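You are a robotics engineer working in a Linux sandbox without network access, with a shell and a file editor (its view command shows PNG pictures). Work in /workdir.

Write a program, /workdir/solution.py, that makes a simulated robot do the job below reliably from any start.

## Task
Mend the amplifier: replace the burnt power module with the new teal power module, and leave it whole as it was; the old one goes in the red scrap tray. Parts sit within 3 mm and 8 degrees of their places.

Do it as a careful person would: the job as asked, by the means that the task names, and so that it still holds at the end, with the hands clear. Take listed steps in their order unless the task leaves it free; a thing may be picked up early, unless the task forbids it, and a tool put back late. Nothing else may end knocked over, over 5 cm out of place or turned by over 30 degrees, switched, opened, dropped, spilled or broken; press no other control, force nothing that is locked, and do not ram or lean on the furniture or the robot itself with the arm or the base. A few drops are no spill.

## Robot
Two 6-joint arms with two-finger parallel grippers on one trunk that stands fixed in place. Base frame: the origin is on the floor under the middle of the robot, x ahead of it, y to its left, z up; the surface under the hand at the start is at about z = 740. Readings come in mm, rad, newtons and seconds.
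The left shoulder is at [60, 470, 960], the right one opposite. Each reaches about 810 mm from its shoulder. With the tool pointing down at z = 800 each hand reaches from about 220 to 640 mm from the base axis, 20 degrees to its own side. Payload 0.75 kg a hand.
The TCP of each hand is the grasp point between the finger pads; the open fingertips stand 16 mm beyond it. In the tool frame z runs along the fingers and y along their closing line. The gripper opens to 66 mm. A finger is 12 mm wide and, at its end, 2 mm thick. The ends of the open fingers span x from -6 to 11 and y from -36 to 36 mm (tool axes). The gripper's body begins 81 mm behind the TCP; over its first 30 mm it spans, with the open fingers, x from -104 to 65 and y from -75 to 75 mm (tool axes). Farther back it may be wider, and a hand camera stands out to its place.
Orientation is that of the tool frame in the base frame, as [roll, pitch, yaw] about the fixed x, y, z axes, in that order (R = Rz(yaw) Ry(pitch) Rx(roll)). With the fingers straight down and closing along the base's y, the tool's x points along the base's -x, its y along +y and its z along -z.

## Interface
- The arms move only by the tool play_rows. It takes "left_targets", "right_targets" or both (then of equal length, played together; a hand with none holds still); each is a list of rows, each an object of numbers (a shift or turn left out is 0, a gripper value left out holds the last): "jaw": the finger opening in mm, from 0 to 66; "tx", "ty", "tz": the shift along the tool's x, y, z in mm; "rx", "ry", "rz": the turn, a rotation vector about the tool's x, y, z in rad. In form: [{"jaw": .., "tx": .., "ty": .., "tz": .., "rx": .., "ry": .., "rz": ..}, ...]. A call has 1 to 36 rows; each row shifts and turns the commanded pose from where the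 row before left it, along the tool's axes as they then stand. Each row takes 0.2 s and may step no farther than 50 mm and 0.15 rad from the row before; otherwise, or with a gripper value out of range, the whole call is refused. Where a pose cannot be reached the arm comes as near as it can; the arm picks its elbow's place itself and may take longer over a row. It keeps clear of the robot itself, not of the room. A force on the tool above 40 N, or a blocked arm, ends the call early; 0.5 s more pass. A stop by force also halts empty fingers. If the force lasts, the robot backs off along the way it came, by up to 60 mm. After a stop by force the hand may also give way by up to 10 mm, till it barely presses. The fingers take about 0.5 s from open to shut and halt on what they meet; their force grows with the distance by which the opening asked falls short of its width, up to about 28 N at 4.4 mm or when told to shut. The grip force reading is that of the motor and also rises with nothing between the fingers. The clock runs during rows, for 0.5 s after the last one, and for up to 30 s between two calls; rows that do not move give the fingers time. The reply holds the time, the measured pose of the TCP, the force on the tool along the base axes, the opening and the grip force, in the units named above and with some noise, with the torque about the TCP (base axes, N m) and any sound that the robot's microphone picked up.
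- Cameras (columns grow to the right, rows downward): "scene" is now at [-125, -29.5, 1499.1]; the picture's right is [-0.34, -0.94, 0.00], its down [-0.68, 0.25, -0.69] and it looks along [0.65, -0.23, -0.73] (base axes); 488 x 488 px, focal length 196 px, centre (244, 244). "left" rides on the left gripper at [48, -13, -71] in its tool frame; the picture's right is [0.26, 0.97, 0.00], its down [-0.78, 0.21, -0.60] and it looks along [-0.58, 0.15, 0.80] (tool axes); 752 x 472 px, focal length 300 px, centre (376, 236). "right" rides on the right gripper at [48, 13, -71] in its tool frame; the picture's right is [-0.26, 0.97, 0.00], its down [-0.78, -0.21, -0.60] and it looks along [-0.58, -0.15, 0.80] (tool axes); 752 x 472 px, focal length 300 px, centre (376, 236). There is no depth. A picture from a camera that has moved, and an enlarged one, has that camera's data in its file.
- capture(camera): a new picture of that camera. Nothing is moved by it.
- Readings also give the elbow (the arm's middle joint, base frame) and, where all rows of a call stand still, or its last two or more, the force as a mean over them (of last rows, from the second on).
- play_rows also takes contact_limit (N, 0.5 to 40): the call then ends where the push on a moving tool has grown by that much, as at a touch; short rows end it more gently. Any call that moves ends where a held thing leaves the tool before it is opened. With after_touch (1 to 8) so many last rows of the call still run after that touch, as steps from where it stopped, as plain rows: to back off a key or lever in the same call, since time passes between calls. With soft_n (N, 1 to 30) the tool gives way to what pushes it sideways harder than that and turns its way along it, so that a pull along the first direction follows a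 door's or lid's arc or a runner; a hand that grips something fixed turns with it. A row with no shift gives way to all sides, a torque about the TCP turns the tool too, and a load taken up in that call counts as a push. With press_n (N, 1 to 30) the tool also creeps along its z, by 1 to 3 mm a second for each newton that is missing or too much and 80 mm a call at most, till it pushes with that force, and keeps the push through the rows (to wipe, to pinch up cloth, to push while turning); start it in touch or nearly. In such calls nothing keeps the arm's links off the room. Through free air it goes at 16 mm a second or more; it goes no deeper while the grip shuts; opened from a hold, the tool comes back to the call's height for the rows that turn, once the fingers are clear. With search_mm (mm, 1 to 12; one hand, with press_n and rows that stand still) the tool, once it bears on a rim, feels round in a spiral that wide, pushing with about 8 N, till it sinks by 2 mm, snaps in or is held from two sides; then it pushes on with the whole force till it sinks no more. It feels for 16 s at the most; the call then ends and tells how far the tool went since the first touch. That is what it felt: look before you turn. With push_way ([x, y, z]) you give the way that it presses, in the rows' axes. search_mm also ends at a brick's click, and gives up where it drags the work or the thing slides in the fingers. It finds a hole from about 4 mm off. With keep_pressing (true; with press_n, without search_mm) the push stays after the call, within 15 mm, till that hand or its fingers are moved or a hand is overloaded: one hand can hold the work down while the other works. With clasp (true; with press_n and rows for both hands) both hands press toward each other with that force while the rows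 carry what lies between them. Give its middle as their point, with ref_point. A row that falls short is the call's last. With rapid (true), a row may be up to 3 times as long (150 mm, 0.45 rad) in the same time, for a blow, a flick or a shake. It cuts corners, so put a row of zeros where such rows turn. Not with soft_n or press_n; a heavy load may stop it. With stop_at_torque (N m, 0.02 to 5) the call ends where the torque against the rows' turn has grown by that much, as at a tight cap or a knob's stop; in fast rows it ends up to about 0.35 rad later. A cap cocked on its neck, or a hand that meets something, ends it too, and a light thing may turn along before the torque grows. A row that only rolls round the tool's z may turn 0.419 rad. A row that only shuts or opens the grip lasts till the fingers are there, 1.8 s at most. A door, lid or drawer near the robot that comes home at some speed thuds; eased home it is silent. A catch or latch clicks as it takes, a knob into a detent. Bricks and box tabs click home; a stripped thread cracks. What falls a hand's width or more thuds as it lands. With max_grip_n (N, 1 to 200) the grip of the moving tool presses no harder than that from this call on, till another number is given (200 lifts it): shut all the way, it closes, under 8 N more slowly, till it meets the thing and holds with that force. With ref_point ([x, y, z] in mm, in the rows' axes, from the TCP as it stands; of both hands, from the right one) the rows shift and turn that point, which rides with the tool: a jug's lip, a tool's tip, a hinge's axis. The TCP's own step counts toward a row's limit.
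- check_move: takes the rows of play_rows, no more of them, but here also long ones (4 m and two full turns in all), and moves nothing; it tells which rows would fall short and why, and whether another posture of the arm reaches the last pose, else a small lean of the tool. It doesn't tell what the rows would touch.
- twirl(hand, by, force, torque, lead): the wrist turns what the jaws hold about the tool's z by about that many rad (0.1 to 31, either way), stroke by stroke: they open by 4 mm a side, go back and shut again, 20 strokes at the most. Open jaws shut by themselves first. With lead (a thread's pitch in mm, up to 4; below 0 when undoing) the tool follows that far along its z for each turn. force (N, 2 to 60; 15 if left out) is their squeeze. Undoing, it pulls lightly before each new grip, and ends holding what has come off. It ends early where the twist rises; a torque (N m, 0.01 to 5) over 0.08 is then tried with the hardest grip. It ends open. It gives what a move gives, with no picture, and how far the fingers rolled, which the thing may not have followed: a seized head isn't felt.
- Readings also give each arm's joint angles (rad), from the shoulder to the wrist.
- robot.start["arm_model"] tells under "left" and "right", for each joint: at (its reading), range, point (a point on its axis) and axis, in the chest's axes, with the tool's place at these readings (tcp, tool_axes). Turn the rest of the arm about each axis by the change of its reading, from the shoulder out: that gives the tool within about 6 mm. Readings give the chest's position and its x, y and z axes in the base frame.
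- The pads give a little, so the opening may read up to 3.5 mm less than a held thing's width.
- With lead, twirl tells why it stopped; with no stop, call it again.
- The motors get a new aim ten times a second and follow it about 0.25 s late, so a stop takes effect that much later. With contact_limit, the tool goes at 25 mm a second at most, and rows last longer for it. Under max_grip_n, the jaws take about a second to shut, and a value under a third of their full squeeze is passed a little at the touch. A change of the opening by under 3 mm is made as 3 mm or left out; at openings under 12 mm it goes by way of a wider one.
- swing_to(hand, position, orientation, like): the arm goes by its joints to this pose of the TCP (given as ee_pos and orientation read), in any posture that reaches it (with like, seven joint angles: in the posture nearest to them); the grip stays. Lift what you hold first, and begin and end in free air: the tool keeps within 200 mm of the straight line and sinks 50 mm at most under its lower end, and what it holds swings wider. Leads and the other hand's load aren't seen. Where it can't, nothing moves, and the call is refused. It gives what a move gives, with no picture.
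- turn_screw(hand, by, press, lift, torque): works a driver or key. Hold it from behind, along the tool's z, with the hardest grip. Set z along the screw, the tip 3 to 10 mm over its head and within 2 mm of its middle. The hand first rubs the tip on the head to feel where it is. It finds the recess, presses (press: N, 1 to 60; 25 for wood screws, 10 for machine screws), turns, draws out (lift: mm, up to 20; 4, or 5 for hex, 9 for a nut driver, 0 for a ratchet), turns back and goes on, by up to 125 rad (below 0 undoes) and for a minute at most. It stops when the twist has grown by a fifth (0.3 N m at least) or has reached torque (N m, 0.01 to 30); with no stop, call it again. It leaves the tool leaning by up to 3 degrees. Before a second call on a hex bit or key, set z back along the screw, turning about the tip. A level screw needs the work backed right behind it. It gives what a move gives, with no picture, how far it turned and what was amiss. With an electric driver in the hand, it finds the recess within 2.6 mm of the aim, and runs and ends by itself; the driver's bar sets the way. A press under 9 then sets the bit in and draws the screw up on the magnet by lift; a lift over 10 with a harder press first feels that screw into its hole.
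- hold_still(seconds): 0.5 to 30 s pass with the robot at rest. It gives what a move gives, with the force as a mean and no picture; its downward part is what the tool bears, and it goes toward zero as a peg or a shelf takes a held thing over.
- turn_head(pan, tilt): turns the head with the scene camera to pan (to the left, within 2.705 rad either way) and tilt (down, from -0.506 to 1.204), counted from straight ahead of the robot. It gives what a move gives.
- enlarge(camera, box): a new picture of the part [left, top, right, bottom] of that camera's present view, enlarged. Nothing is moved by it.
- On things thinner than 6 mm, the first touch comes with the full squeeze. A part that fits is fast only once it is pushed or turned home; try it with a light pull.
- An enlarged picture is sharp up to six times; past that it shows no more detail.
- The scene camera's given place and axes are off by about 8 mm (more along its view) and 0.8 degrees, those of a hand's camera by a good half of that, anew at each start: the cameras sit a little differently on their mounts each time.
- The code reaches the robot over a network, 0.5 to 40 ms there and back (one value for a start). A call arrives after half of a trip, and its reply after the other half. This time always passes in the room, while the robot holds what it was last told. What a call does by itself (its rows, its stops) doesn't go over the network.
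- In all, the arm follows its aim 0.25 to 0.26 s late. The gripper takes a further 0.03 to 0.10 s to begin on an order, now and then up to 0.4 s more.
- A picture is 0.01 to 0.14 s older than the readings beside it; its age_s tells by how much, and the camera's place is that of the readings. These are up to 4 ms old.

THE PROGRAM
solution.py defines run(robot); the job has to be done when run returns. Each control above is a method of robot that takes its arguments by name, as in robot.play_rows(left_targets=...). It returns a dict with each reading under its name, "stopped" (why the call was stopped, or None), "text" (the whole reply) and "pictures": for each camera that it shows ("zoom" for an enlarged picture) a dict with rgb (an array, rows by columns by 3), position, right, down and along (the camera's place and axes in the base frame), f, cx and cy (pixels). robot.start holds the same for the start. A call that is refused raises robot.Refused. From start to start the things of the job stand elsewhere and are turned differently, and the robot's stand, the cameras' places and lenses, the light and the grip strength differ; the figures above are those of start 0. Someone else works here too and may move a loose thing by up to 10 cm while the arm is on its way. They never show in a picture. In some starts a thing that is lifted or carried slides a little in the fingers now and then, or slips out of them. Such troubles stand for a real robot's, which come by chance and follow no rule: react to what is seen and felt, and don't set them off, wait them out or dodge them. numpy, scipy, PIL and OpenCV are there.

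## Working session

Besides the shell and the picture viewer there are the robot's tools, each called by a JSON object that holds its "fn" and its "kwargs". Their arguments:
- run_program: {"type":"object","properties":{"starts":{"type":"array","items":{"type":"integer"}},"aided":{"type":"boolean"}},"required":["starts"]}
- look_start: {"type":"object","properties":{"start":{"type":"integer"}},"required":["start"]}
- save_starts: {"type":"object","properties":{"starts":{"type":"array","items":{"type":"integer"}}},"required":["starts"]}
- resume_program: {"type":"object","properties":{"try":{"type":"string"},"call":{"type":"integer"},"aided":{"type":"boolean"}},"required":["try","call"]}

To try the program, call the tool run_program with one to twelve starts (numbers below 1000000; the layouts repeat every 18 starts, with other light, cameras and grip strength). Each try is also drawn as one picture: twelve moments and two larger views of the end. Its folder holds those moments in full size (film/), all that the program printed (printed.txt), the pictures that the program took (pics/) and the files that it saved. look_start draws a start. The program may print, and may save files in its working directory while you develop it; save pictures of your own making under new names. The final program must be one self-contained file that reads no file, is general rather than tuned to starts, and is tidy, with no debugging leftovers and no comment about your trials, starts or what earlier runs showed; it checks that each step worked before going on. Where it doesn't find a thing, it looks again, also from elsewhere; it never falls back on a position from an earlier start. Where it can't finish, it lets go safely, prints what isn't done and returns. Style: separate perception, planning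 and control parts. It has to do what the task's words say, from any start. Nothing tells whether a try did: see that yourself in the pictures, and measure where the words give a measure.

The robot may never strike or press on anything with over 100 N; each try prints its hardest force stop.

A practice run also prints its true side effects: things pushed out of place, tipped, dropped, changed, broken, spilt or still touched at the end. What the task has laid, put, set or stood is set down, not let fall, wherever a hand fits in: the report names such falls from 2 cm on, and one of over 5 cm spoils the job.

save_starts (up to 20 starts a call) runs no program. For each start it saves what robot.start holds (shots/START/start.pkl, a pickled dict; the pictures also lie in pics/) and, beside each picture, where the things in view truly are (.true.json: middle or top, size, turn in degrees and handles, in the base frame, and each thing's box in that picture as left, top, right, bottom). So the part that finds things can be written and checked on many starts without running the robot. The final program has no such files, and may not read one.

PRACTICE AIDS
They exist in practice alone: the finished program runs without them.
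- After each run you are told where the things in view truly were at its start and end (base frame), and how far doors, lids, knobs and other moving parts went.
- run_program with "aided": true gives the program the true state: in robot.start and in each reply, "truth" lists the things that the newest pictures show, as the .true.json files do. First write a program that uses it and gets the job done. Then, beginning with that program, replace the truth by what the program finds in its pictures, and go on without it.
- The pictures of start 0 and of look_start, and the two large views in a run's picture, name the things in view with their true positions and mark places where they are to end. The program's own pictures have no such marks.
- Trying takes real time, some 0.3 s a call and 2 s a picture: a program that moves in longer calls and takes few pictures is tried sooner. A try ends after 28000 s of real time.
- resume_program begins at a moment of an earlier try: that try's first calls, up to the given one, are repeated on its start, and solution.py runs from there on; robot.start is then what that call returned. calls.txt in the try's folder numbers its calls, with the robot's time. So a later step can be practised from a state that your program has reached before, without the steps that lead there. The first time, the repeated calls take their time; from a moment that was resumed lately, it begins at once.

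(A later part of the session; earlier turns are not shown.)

```bash
cd /workdir && ls && wc -l src/* dev/*.py && cat src/00_head.py src/10_geometry.py src/20_edges.py
```

```text
__pycache__
dev
mont.py
pics
runs
shots
solution.py
src
start0
tmp
    9 src/00_head.py
   77 src/10_geometry.py
  238 src/20_edges.py
   74 src/30_shapes.py
   48 src/50_chain.py
  152 src/60_arm.py
   75 src/65_eye.py
    7 dev/a1.py
    5 dev/a2.py
   89 dev/dl.py
   18 dev/e1.py
   18 dev/e2.py
   19 dev/e3.py
   22 dev/e4.py
   47 dev/e5.py
   18 dev/e6.py
   11 dev/e7.py
   68 dev/fing.py
   19 dev/ortho.py
   38 dev/rec.py
   10 dev/t1.py
   29 dev/t2.py
   30 dev/t3.py
   27 dev/t4.py
   19 dev/t5.py
   18 dev/t6.py
   23 dev/t7.py
   10 dev/t8.py
   48 dev/xl.py
 1266 total
import functools
import itertools

import cv2
import numpy as np
from scipy.optimize import least_squares
from scipy.spatial import ConvexHull
from scipy.spatial.transform import Rotation

# ---------------------------------------------------------------------------
# Geometry helpers (mm and rad; a pose is a 4 x 4 matrix)
# ---------------------------------------------------------------------------

EX, EY, EZ = np.eye(3)


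def unit(v):
    v = np.asarray(v, float)
    return v / np.maximum(np.linalg.norm(v, axis=-1, keepdims=True), 1e-9)


def pose(shift=(0, 0, 0), turn=(0, 0, 0)):
    """The pose with this shift and this rotation vector."""
    out = np.eye(4)
    out[:3, :3] = cv2.Rodrigues(np.asarray(turn, float))[0]
    out[:3, 3] = shift
    return out


def flat(x, y, z, yaw=0.0):
    return pose((x, y, z), (0, 0, yaw))


def inverse(t):
    out = np.eye(4)
    out[:3, :3] = t[:3, :3].T
    out[:3, 3] = -t[:3, :3].T @ t[:3, 3]
    return out


def carry(t, points):
    return np.asarray(points, float) @ t[:3, :3].T + t[:3, 3]


def turn_of(t):
    return Rotation.from_matrix(t[:3, :3]).as_rotvec()


def six(t):
    return np.r_[t[:3, 3], turn_of(t)]


def yaw_of(t):
    return float(np.arctan2(t[1, 0] - t[0, 1], t[0, 0] + t[1, 1]))


def tilt_of(t):
    return float(np.arccos(np.clip(t[2, 2], -1, 1)))


def wrap(angle, period=2 * np.pi):
    return (angle + period / 2) % period - period / 2


def shifted(t, by):
    """The same pose, moved along the outer frame's axes."""
    out = t.copy()
    out[:3, 3] += by
    return out


def spread(shift_mm, turn_deg):
    """Six standard deviations of a pose."""
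    return np.r_[np.broadcast_to(shift_mm, 3), np.radians(np.broadcast_to(turn_deg, 3))].astype(float)


def corners(low, high):
    return np.array(list(itertools.product(*zip(low, high))), float)


def between(start, end, count):
    """Evenly spaced poses on the straight way from one pose to another, the last one included."""
    turn = turn_of(inverse(start) @ end)
    return [shifted(start @ pose(turn=turn * k / count), (end - start)[:3, 3] * k / count) for k in range(1, count + 1)]


# ---------------------------------------------------------------------------
# Perception: fitting edge models to pictures
# ---------------------------------------------------------------------------

BRIGHT = np.array([1, 1, 1]) / 3.0     # colour steps across an edge, on log(r, g, b)
BLUE = np.array([-0.5, -1.5, 2.0])
RED = np.array([1.0, -1.0, 0.0])
TEAL = np.array([-1.0, 0.5, 0.5])
ANY = np.zeros(3)                      # a step either way


class Picture:
    """One camera picture with its lens data."""

    def __init__(self, data):
        self.rgb = np.asarray(data["rgb"])
        self.f, self.centre = float(data["f"]), np.array([data["cx"], data["cy"]], float)
        self.size = np.array(self.rgb.shape[1::-1])
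        self.pose = np.eye(4)
        axes = np.column_stack([data["right"], data["down"], data["along"]])
        self.pose[:3, :3] = Rotation.from_matrix(axes).as_matrix()
        self.pose[:3, 3] = data["position"]
        self.plain = self.rgb.astype(np.float32)
        self.log = np.log(self.plain + 20)
        self._blurred = {}

    def blurred(self, sigma):
        if sigma not in self._blurred:
            self._blurred[sigma] = cv2.GaussianBlur(self.log, (0, 0), sigma)
        return self._blurred[sigma]

    def project(self, points):
        return self.centre + self.f * points[..., :2] / np.maximum(points[..., 2:], 1.0)

    def rays(self, pixels):
        xy = (np.asarray(pixels, float) - self.centre) / self.f
        return np.concatenate([xy, np.ones_like(xy[..., :1])], -1)

    def inside(self, pixels, margin=3):
        return np.all((pixels > margin) & (pixels < self.size - margin), -1)


def sample(image, pixels):
    """The image's values at these places."""
    places = (pixels.reshape(-1, 2) - 0.5).astype(np.float32)
    count = len(places)
    places = np.resize(places, (count // 512 + 1, 512, 2))
    values = cv2.remap(image, places, None, cv2.INTER_LINEAR, borderMode=cv2.BORDER_REPLICATE)
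    return values.reshape(-1, *image.shape[2:])[:count].reshape(*pixels.shape[:-1], *image.shape[2:])


class Solid:
    """A convex body that hides what is behind it."""

    def __init__(self, points):
        self.points = np.asarray(points, float)
        self.planes = np.unique(ConvexHull(self.points).equations.round(6), axis=0)

    def hides(self, eye, points):
        at_eye = self.planes[:, :3] @ eye + self.planes[:, 3]
        rate = (points - eye) @ self.planes[:, :3].T
        cross = -at_eye / np.where(np.abs(rate) < 1e-9, 1e-9, rate)
        enter = np.where(rate <= -1e-9, cross, 0).max(1)
        leave = np.where(rate > -1e-9, cross, 1).min(1)
        return np.maximum(enter, 0) < np.minimum(leave, 1)


def block(low, high):
    return Solid(corners(low, high))


class Shape:
    """A thing as its visible edges: points, each with the edge's direction, the side on which
    its colour step falls, and the way that it has to face the camera, if any."""

    def __init__(self, step):
        self.step = step
        self.data = np.zeros((0, 5, 3))
        self.solids = []

    def _add(self, *columns):
        rows = np.stack(np.broadcast_arrays(*[np.asarray(c, float) for c in columns]), 1)
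        self.data = np.concatenate([self.data, rows])

    def line(self, a, b, side, colour, facing=(0, 0, 0)):
        a, b = np.asarray(a, float), np.asarray(b, float)
        count = max(2, round(np.linalg.norm(b - a) / self.step))
        self._add(a + np.outer((np.arange(count) + 0.5) / count, b - a), unit(b - a), side, colour, facing)

    def rectangle(self, half_x, half_y, z, colour, corner=1.0, middle=(0, 0)):
        x, y = middle
        for s in (-1, 1):
            self.line((x + s * half_x, y - half_y + corner, z), (x + s * half_x, y + half_y - corner, z), s * EX, colour)
            self.line((x - half_x + corner, y + s * half_y, z), (x + half_x - corner, y + s * half_y, z), s * EY, colour)

    def circle(self, middle, radius, colour):
        angles = np.linspace(0, 2 * np.pi, max(12, round(2 * np.pi * radius / self.step)), endpoint=False)
        out = np.column_stack([np.cos(angles), np.sin(angles), 0 * angles])
        self._add(middle + radius * out, np.cross(EZ, out), out, colour, (0, 0, 0))

    def add(self, other, at=np.eye(4)):
        rows = other.data.copy()
        rows[:, 0] = carry(at, rows[:, 0])
        rows[:, [1, 2, 4]] = rows[:, [1, 2, 4]] @ at[:3, :3].T
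        self.data = np.concatenate([self.data, rows])
        self.solids += [Solid(carry(at, s.points)) for s in other.solids]
        return self

    def visible(self, seen, screens=()):
        """The edge points in view when the thing has the pose `seen` in the camera's frame.
        Screens are (solids, pose in the camera's frame) of other things."""
        points, facing = self.data[:, 0], self.data[:, 4]
        to_eye = unit(inverse(seen)[:3, 3] - points)
        keep = (np.sum(facing * to_eye, 1) > 0.08) | ~facing.any(1)
        keep &= carry(seen, points)[:, 2] > 15
        for solids, at in [(self.solids, seen), *screens]:
            eye = inverse(at)[:3, 3]
            there = carry(inverse(at) @ seen, points + 0.6 * to_eye)
            for solid in solids:
                keep &= ~solid.hides(eye, there)
        return self.data[keep]


def project_edges(picture, rows, turn, shift):
    """Places and normals in the picture (towards the falling side), for one pose or many."""
    points, along, side = (rows[:, k] @ np.swapaxes(turn, -1, -2) for k in range(3))
    points = points + shift[..., None, :]
    ray = points[..., :2] / np.maximum(points[..., 2:], 1.0)
    along, side = (v[..., :2] - ray * v[..., 2:] for v in (along, side))
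    normal = unit(np.stack([-along[..., 1], along[..., 0]], -1))
    normal *= np.where(np.sum(normal * side, -1, keepdims=True) < 0, -1, 1)
    return points, picture.centre + picture.f * ray, normal


def step_strength(fall, colour):
    return np.where(colour.any(-1), np.sum(fall * colour, -1), np.abs(fall).max(-1) * 0.7)


def find_edges(picture, pixels, normal, colour, reach):
    """For each model point, how far along its normal the edge lies, and how clear that is."""
    pitch = max(0.5, reach / 12)
    gap = max(2, round(1.0 / pitch))
    steps = np.arange(-round(reach / pitch) - gap - 2, round(reach / pitch) + gap + 3) * pitch
    tangent = normal[:, ::-1] * (1, -1)
    line = pixels[:, None] + steps[None, :, None] * normal[:, None]
    comb = np.stack([line + k * tangent[:, None] for k in (-2, 0, 2)])
    profile = sample(picture.log if pitch < 1 else picture.blurred(round(pitch)), comb).mean(0)
    strength = step_strength(profile[:, :-2 * gap] - profile[:, 2 * gap:], colour[:, None])
    offsets = steps[gap:-gap]
    peak = np.zeros(strength.shape, bool)
    peak[:, 2:-2] = (strength[:, 2:-2] >= strength[:, 1:-3]) & (strength[:, 2:-2] > strength[:, 3:-1])
    merit = np.tanh(strength / 0.35) * np.exp(-0.5 * (offsets / (0.7 * reach)) ** 2) * peak
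    best = np.clip(merit.argmax(1), 2, len(offsets) - 3)
    index = np.arange(len(best))
    clear = np.clip((strength[index, best] - 0.03) / 0.12, 0, 1) * peak[index, best]
    if pitch >= 1:
        return offsets[best], clear
    profile = sample(picture.plain, comb).mean(0)
    fall = profile[:, :-2 * gap] - profile[:, 2 * gap:]
    near = best[:, None] + np.arange(-2, 3)
    height = np.sum(fall[index[:, None], near] * unit(fall[index, best])[:, None], -1)
    slope, bend = height @ (np.arange(-2, 3) / 10), height @ (np.array([2, -1, -2, -1, 2]) / 7)
    return offsets[best] + pitch * np.clip(-slope / np.minimum(bend, -1e-3), -2, 2), clear


class Fit:
    """A pose in the camera's frame, the share of visible model points that lie on an edge,
    their number, and the covariance of the pose in the thing's own axes."""

    def __init__(self, seen, share=0.0, count=0, covariance=None):
        self.seen, self.share, self.count = seen, share, count
        self.covariance = np.eye(6) * 1e4 if covariance is None else covariance


def refine(views, seen, prior, sigma, screens=(), reaches=(12, 8, 5, 3, 3)):
    """Move the pose `seen` till the model lies on the pictures' edges.
    Views are (picture, shape), all taken from one place."""
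    seen, share, count, covariance = seen.copy(), 0.0, 0, None
    for reach in reaches:
        found = []
        for picture, shape in views:
            rows = shape.visible(seen, screens)
            _, pixels, normal = project_edges(picture, rows, seen[:3, :3], seen[:3, 3])
            keep = picture.inside(pixels, reach + 2)
            if keep.any():
                offset, clear = find_edges(picture, pixels[keep], normal[keep], rows[keep, 3], reach)
                target = (pixels[keep] + offset[:, None] * normal[keep] - picture.centre) / picture.f
                found.append((rows[keep, 0], normal[keep], target, clear, np.full(len(clear), picture.f)))
        if sum(len(part[0]) for part in found) < 12:
            return Fit(seen)
        local, normal, target, clear, focal = map(np.concatenate, zip(*found))
        for _ in range(4):
            points = carry(seen, local)
            ray = points[:, :2] / points[:, 2:]
            miss = focal * np.sum((target - ray) * normal, 1)
            pull = np.column_stack([normal, -np.sum(normal * ray, 1)]) * (focal / points[:, 2])[:, None] @ seen[:3, :3]
            jacobian = np.hstack([pull, np.cross(local, pull)])
            scale = reach / 4
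            weight = clear / (1 + (miss / scale) ** 2) ** 2 / scale ** 2 * min(1.0, 100 / len(miss))
            covariance = np.linalg.inv(jacobian.T * weight @ jacobian + np.diag(sigma ** -2))
            step = covariance @ (jacobian.T @ (weight * miss) - six(inverse(prior) @ seen) / sigma ** 2)
            seen = seen @ pose(step[:3], step[3:])
        count = len(miss)
        share = float(np.mean(np.minimum(2 * clear, 1) * (np.abs(miss) < 1.3)))
    return Fit(seen, share, count, covariance)


def coarse_scores(picture, rows, poses, blur):
    """How well each of many poses lies on the blurred picture's edges."""
    _, pixels, normal = project_edges(picture, rows, poses[:, :3, :3], poses[:, :3, 3])
    image = picture.blurred(blur)
    fall = sample(image, pixels - 1.3 * blur * normal) - sample(image, pixels + 1.3 * blur * normal)
    return np.mean(np.tanh(step_strength(fall, rows[:, 3]) / 0.4) * picture.inside(pixels), 1)


def search(picture, shape, guesses, sigma, screens=(), blur=4, tries=6):
    """The best fit among many guessed poses, of which the first is the likeliest."""
    rows = shape.visible(guesses[0], screens)
    if len(rows) < 12:
        return Fit(guesses[0])
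    rows = rows[np.linspace(0, len(rows) - 1, min(len(rows), 120)).astype(int)]
    scores = coarse_scores(picture, rows, guesses, blur)
    starts = [0, *np.argsort(-scores)[:tries]]
    reaches = (3 * blur, 2 * blur, 5, 3, 3)
    fits = [refine([(picture, shape)], guesses[k], guesses[k], sigma, screens, reaches) for k in starts]
    return max(fits, key=lambda fit: fit.share * np.sqrt(fit.count))


def scatter(sigma, count):
    """Small random poses with this spread; the first is no change."""
    draws = np.random.default_rng(0).normal(size=(count, 6)) * sigma
    draws[0] = 0
    out = np.tile(np.eye(4), (count, 1, 1))
    out[:, :3, :3] = Rotation.from_rotvec(draws[:, 3:]).as_matrix()
    out[:, :3, 3] = draws[:, :3]
    return out
```

```bash
cd /workdir && cat src/30_shapes.py src/50_chain.py src/60_arm.py src/65_eye.py
```

```text
# ---------------------------------------------------------------------------
# Perception: the shapes of the things
# ---------------------------------------------------------------------------

def finger_shape(opening):
    """The fingers in the tool's frame: their outlines as the hand camera sees them."""
    shape = Shape(1.5)
    for s in (-1, 1):
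        tip, ridge, near, far, heel = (np.array([x, s * (y + opening / 2), z]) for x, y, z in (
            (8.55, 3.4, 12.4), (13.4, 13.35, -11), (4.8, 0, 16), (-2.1, 0, 16), (-18.65, 4.6, -30)))
        shape.line(tip, ridge, s * EY + EZ, -BRIGHT)
        shape.line(near, far, -s * EY, -BRIGHT)
        shape.line(far + 0.05 * (heel - far), heel, -s * EY, -BRIGHT)
    return shape


@functools.lru_cache(maxsize=None)
def finger_solids(opening):
    blade = [(8.4, -0.6, 16.6), (8.4, 2.8, 16.6), (-2.7, -0.6, 16.6), (-2.7, 2.8, 16.6),
             (16, 3, -20), (16, 18, -20), (-34, 6.5, -70), (-34, 30, -70), (16, 30, -70), (16, 6.5, -70)]
    knuckle = [(x, y, z) for y in (6, 30) for x, z in ((12, -22), (19, -28), (24, -35), (26, -44), (24, -70), (0, -70))]
    return [Solid([(x, s * (y + opening / 2), z) for x, y, z in part]) for s in (-1, 1) for part in (blade, knuckle)]



@functools.lru_cache(maxsize=None)
def lid_shape():
    """Origin: the middle of the lid's top face."""
    shape = Shape(3)
    for s in (-1, 1):
        shape.line((s * 60, -81, 0), (s * 60, 81, 0), s * EX, BLUE, -s * EX)
        shape.line((-53, s * 88.1, 0), (53, s * 88.1, 0), s * EY, BLUE, -s * EY)
        shape.line((s * 59.6, -81, 0), (s * 59.6, 81, 0), s * EX, BRIGHT, s * EX)
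        shape.line((-53, s * 87.4, 0), (53, s * 87.4, 0), s * EY, BRIGHT, s * EY)
        for k, e in itertools.product(range(6), (-1, 1)):
            y = s * (47.95 + 6 * k)
            shape.line((e * 42.1, y - 0.8, 0.47), (e * 42.1, y + 0.8, 0.47), e * EX, -BRIGHT)
            if k in (0, 5):
                shape.line((-40, y + e * 1.5, 0.47), (40, y + e * 1.5, 0.47), e * EY, -BRIGHT)
        shape.line((s * 7, -32, 22.8), (s * 7, 32, 22.8), s * EX + EZ / 2, -BRIGHT, -s * EX + EZ / 4)
        shape.line((-4.5, s * 35.7, 23.5), (4.5, s * 35.7, 23.5), s * EY, -BRIGHT, -s * EY)
        shape.line((-5, s * 33.9, 0), (5, s * 33.9, 0), s * EY, -BRIGHT, s * EY)
    shape.solids = [block((-6, -35, 15), (6, 35, 22)), block((-5.5, 26, 0), (5.5, 33.5, 15)),
                    block((-5.5, -33.5, 0), (5.5, -26, 15))]
    return shape


@functools.lru_cache(maxsize=None)
def case_shape():
    """The open amplifier. Origin: the middle of its rim."""
    shape = Shape(3)
    for s in (-1, 1):
        shape.line((s * 60, -81, 0), (s * 60, 81, 0), s * EX, BLUE, -s * EX)
        shape.line((-53, s * 88, 0), (53, s * 88, 0), s * EY, BLUE, -s * EY)
        shape.line((s * 59.75, -81, 0), (s * 59.75, 81, 0), s * EX, ANY, s * EX)
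        shape.line((-53, s * 87.65, 0), (53, s * 87.65, 0), s * EY, BRIGHT, s * EY)
        shape.line((s * 57, -80, 0), (s * 57, 80, 0), -s * EX, BRIGHT)
        shape.line((-52, s * 85, 0), (52, s * 85, 0), -s * EY, BRIGHT)
    return shape


@functools.lru_cache(maxsize=None)
def sink_shape():
    """Origin: the middle of the heat sink's underside."""
    shape = Shape(1.5)
    for s in (-1, 1):
        shape.line((-18.5, s * 38.1, 4), (18.5, s * 38.1, 4), s * EY, BRIGHT)
        for e in (-1, 1):
            shape.line((e * 20.05, s * 24, 4), (e * 20.05, s * 36.5, 4), e * EX, BRIGHT)
        for k in range(-3, 4):
            shape.line((6.29 * k + s * 0.95, -21, 20), (6.29 * k + s * 0.95, 21, 20), s * EX, BRIGHT)
    shape.solids = [block((-19.9, -22.9, 4), (19.9, 22.9, 19.5))]
    return shape

# ---------------------------------------------------------------------------
# Planning: the arm's kinematics
# ---------------------------------------------------------------------------

def gap(goal, now):
    """Shift and turn from one pose to another, along the base axes."""
    return np.r_[goal[:3, 3] - now[:3, 3], turn_of(goal @ inverse(now))]


def pointing_down(position, yaw):
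    """The tool's pose with the fingers straight down; at yaw 0 they close along the base's y."""
    return flat(*position, yaw) @ np.diag([-1.0, 1, -1, 1])


class Chain:
    """An arm's six moving joints."""

    def __init__(self, model, chest):
        self.moving = [k for k, axis in enumerate(model["axis"]) if np.any(axis)]
        self.at, self.range, axes, points = (
            np.array(model[key], float)[self.moving] for key in ("at", "range", "axis", "point"))
        self.axes, self.points = unit(axes), points + chest
        self.tool = pose(np.add(model["tcp"], chest), Rotation.from_matrix(np.transpose(model["tool_axes"])).as_rotvec())

    def forward(self, angles):
        """The tool's pose and its Jacobian."""
        link, axes, points = np.eye(4), [], []
        for axis, point, change in zip(self.axes, self.points, angles - self.at):
            axes.append(link[:3, :3] @ axis)
            points.append(carry(link, point))
            turn = pose(turn=axis * change)
            link = link @ shifted(turn, point - carry(turn, point))
        tool = link @ self.tool
        return tool, np.vstack([np.cross(axes, tool[:3, 3] - np.array(points)).T, np.transpose(axes)])

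    def solve(self, goal, angles):
        """Joint angles near the given ones that give this pose, or None."""
        for _ in range(40):
            tool, jacobian = self.forward(angles)
            miss = gap(goal, tool)
            if np.abs(miss * LEVER).max() < 0.005:
                return angles if np.all((angles > self.range[:, 0]) & (angles < self.range[:, 1])) else None
            step = np.linalg.lstsq(jacobian, miss, rcond=None)[0]
            angles = angles + step / max(1.0, np.abs(step).max() / 0.3)
        return None


LEVER = np.array([1, 1, 1, 100, 100, 100.0])     # mm that a unit of each part of a gap counts as
# ---------------------------------------------------------------------------
# Control: one arm
# ---------------------------------------------------------------------------

SHOULDER = 1
SLACK = np.radians([0.08, 0, 0.15, 0.08, 0.08, 0.1])         # how far a moving joint trails its aim
SHOULDER_LAG = {1: np.radians([0.05, -0.4]), -1: np.radians([-1.5, -2.8])}   # likewise, near and far
SAG = np.radians([0, 0, -0.45, 0, 0.05, 0])
NEAR_AND_FAR = (290, 560)
STIFFNESS = np.array([200, 260, 330, 80, 100, 30]) * 1e3     # N mm / rad
FINE = spread((0.5, 0.5, 2.0), (0.7, 0.7, 0.4))              # how near a hand has to get to its goal
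FAIR = spread((1.5, 1.5, 3), 1.0)


class Trouble(Exception):
    """A step did not work."""


class Arm:
    """Moves a hand along straight lines. The joints are soft and stick, so each is aimed beyond
    its goal by the lag that it has shown when moving that way."""

    def __init__(self, robot, side):
        self.robot, self.side = robot, side
        self.chain = Chain(robot.start["arm_model"][side], np.round(robot.start["chest position"]))
        self.offsets = np.zeros(6)      # true joint angles less the read ones
        self.way = np.ones(6)
        self.trim = {1: np.zeros(6), -1: np.zeros(6)}
        self.sounds = []
        self._note(robot.start)
        self.aim = self.angles.copy()

    def _note(self, reply):
        def reading(name):
            return np.array(reply[f"{self.side}_{name}"], float)

        self.read_pose = pose(reading("ee_pos"), Rotation.from_euler("xyz", reading("orientation")).as_rotvec())
        self.angles = reading("joint angles")[self.chain.moving]
        self.angles = self.angles_at(self.read_pose)
        self.opening, self.force = float(reading("gripper_width")), reading("contact_force")
        self.stopped = reply["stopped"]
        if reply.get("heard"):
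            self.sounds.append(str(reply["heard"]))

    def angles_at(self, read_pose):
        angles = self.chain.solve(read_pose, self.angles)
        return self.angles if angles is None else angles

    @property
    def tool(self):
        return self.chain.forward(self.angles + self.offsets)[0]

    def _usual_lag(self, angles):
        reach = np.linalg.norm((self.chain.forward(angles)[0][:3, 3] - self.chain.points[SHOULDER])[:2])
        lag = SLACK * self.way + SAG
        lag[SHOULDER] = np.interp(reach, NEAR_AND_FAR, SHOULDER_LAG[self.way[SHOULDER]])
        return lag

    def _aim_for(self, angles, before):
        change = angles - before
        self.way = np.where(np.abs(change) > 5e-4, np.sign(change), self.way)
        return angles + self._usual_lag(angles) + self.trim[self.way[SHOULDER]]

    def _learn(self, gain):
        seen = np.clip(self.aim - self.angles - self._usual_lag(self.angles), -0.04, 0.04)
        change = gain * (seen - self.trim[self.way[SHOULDER]])
        self.trim[self.way[SHOULDER]] += change
        self.trim[-self.way[SHOULDER]] += np.where(np.arange(6) == SHOULDER, 0, change)

    def _send(self, aims, rest=0):
        """Play these joint aims, one a row."""
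        rows, here = [], self.chain.forward(self.aim)[0]
        for aim in aims:
            there = self.chain.forward(aim)[0]
            size = six(inverse(here) @ there)
            parts = int(max(np.linalg.norm(size[:3]) / 48, np.linalg.norm(size[3:]) / 0.145)) + 1
            for step in between(here, there, parts):
                rows.append(dict(zip(("tx", "ty", "tz", "rx", "ry", "rz"), six(inverse(here) @ step).tolist())))
                here = step
        rows += [{}] * rest
        for first in range(0, len(rows), 36):
            self._note(self.robot.play_rows(**{f"{self.side}_targets": rows[first:first + 36]}))
            if self.stopped:
                self.aim = self.angles + self._usual_lag(self.angles)
                raise Trouble(self.stopped)
        self.aim = aims[-1]

    def anchor(self):
        """Make the commanded pose a known one; the hand has to be in free air."""
        goal = self.chain.forward(self.aim)[0]
        like = np.zeros(7)
        like[self.chain.moving] = self.aim
        self._note(self.robot.swing_to(
            hand=self.side, position=goal[:3, 3].tolist(), like=like.tolist(),
            orientation=Rotation.from_matrix(goal[:3, :3]).as_euler("xyz").tolist()))

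    def glide(self, *goals, pace=30, free=True):
        """Go through these poses along straight lines, by `pace` mm a row."""
        aims, here, angles = [], self.tool, self.angles
        for goal in goals:
            size = gap(goal, here)
            count = int(max(np.linalg.norm(size[:3]), np.linalg.norm(size[3:]) * 250) / pace) + 1
            for step in between(here, goal, count):
                ahead = self.chain.solve(step, angles + self.offsets)
                if ahead is None:
                    raise Trouble("a pose is out of the arm's reach")
                aims.append(self._aim_for(ahead - self.offsets, angles))
                angles = ahead - self.offsets
            here = goal
        self._send(aims, rest=1)
        if free:
            self._learn(0.7)

    def nudge(self, goal, within=FINE, free=True):
        """One small correction, which spares the shoulder a change of direction where it can."""
        tool, jacobian = self.chain.forward(self.angles + self.offsets)
        miss, jacobian = gap(goal, tool) / within, jacobian / within[:, None]
        change = np.linalg.solve(jacobian, miss)
        if change[SHOULDER] * self.way[SHOULDER] < 0:
            jacobian[:, SHOULDER] = 0
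            without = np.linalg.lstsq(jacobian, miss, rcond=None)[0]
            if np.abs(miss - jacobian @ without).max() < 0.8:
                change = without
        self._send([self._aim_for(self.angles + change, self.angles)], rest=1)
        if free:
            self._learn(0.45)

    def settle(self, goal, within=FINE, tries=8):
        """Correct till the hand is at the goal; tells whether it got there."""
        for _ in range(tries):
            if self.is_at(goal, within):
                return True
            self.nudge(goal, within)
        return self.is_at(goal, within)

    def lean(self, goal, force):
        """Aim at the goal and add a force straight up (down, if below 0) on what stops the hand."""
        tool, jacobian = self.chain.forward(self.angles + self.offsets)
        angles = self.angles + np.linalg.solve(jacobian, gap(goal, tool))
        heading = np.linalg.solve(jacobian, np.r_[EZ * 10 * np.sign(force), 0, 0, 0])
        self._send([self._aim_for(angles, angles - heading) + jacobian[2] * force / STIFFNESS], rest=1)

    def relax(self):
        """Stop pushing: the shoulder's friction then holds the hand where it is."""
        aims = [self._aim_for(self.angles, self.angles - way * 0.01 * np.eye(6)[SHOULDER]) for way in (-1, 1)]
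        self._send([np.mean(aims, 0) - SLACK * self.way])

    def is_at(self, goal, within):
        return bool(np.all(np.abs(gap(goal, self.tool)) < within))

    def jaws(self, opening):
        self._note(self.robot.play_rows(**{f"{self.side}_targets": [{"jaw": float(opening)}]}))
# ---------------------------------------------------------------------------
# Perception: the hand camera
# ---------------------------------------------------------------------------

class View:
    """A picture, its camera's pose in the room, and what hides parts of it."""

    def __init__(self, picture, place, screens=()):
        self.picture, self.place, self.screens = picture, place, list(screens)

    def locate(self, shape, guess, slack, trust=None, screens=()):
        """Fit a shape near a guessed pose in the room, which may be off by `slack`."""
        prior = inverse(self.place) @ guess
        screens = self.screens + [(solids, inverse(self.place) @ at) for solids, at in screens]
        pixels = self.picture.f * slack[0] / max(np.linalg.norm(prior[:3, 3]), 50)
        blur = int(np.clip(round(pixels / 4), 2, 6))
        fit = search(self.picture, shape, prior @ scatter(slack, 2500), 2 * slack if trust is None else trust, screens, blur)
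        fit.pose = self.place @ fit.seen
        return fit


class Eye:
    """The camera on a hand. Its place on the hand is measured on the fingers' outlines."""

    def __init__(self, robot, arm):
        self.robot, self.arm = robot, arm
        self.lens = Picture(robot.start["pictures"][arm.side])
        self.mount = inverse(arm.read_pose) @ self.lens.pose

    def look(self, points=None):
        """A view; enlarged round these points in the room, if any are given."""
        place = self.arm.tool @ self.mount
        box = None if points is None else frame_round(self.lens, carry(inverse(place), points))
        if box is None:
            data = self.robot.capture(camera=self.arm.side)["pictures"][self.arm.side]
        else:
            data = self.robot.enlarge(camera=self.arm.side, box=box)["pictures"]["zoom"]
        return View(Picture(data), place, [(finger_solids(round(self.arm.opening)), inverse(self.mount))])

    def measure_mount(self):
        given, views = inverse(self.mount), []
        for opening in (30, 66):
            self.arm.jaws(opening)
            views.append((self.look().picture, finger_shape(self.arm.opening)))
        rough = search(*views[-1], given @ scatter(spread(5, 0.3), 4000), spread(10, 0.5), blur=5)
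        fit = refine(views, rough.seen, given, spread(4, 0.3), reaches=(5, 3, 3, 2))
        if fit.share > 0.7:
            self.mount = inverse(fit.seen)
        return fit.share > 0.7


def frame_round(lens, points):
    """The box of the picture that holds these points, or None if it is nearly the whole."""
    pixels = np.clip(lens.project(points), 0, lens.size)
    part = max((np.ptp(pixels, axis=0) / lens.size).max(), 0.2)
    if part > 0.8:
        return None
    half = part * lens.size / 2
    middle = np.clip((pixels.min(0) + pixels.max(0)) / 2, half, lens.size - half)
    return [int(round(v)) for v in (*(middle - half), *(middle + half))]


def measure_offsets(chain, sightings, height):
    """The joints' offsets, from sightings (read angles, pose in the tool's frame) of one thing
    that lies level at a known height."""
    def misses(x):
        gaps = [gap(flat(x[6], x[7], height, x[8]), chain.forward(angles + x[:6])[0] @ seen) for angles, seen in sightings]
        return np.r_[(np.array(gaps) / spread(0.6, 0.2)).ravel(), x[:6] / np.radians([0.3, 1.5, 2, 3, 3, 3])]

    first = chain.forward(sightings[0][0])[0] @ sightings[0][1]
    start = np.r_[np.zeros(6), first[:2, 3], yaw_of(first)]
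    best = least_squares(misses, start, loss="soft_l1", f_scale=2.0, x_scale=[0.01] * 6 + [1, 1, 0.01])
    return best.x[:6], flat(best.x[6], best.x[7], height, best.x[8]), best.fun
```

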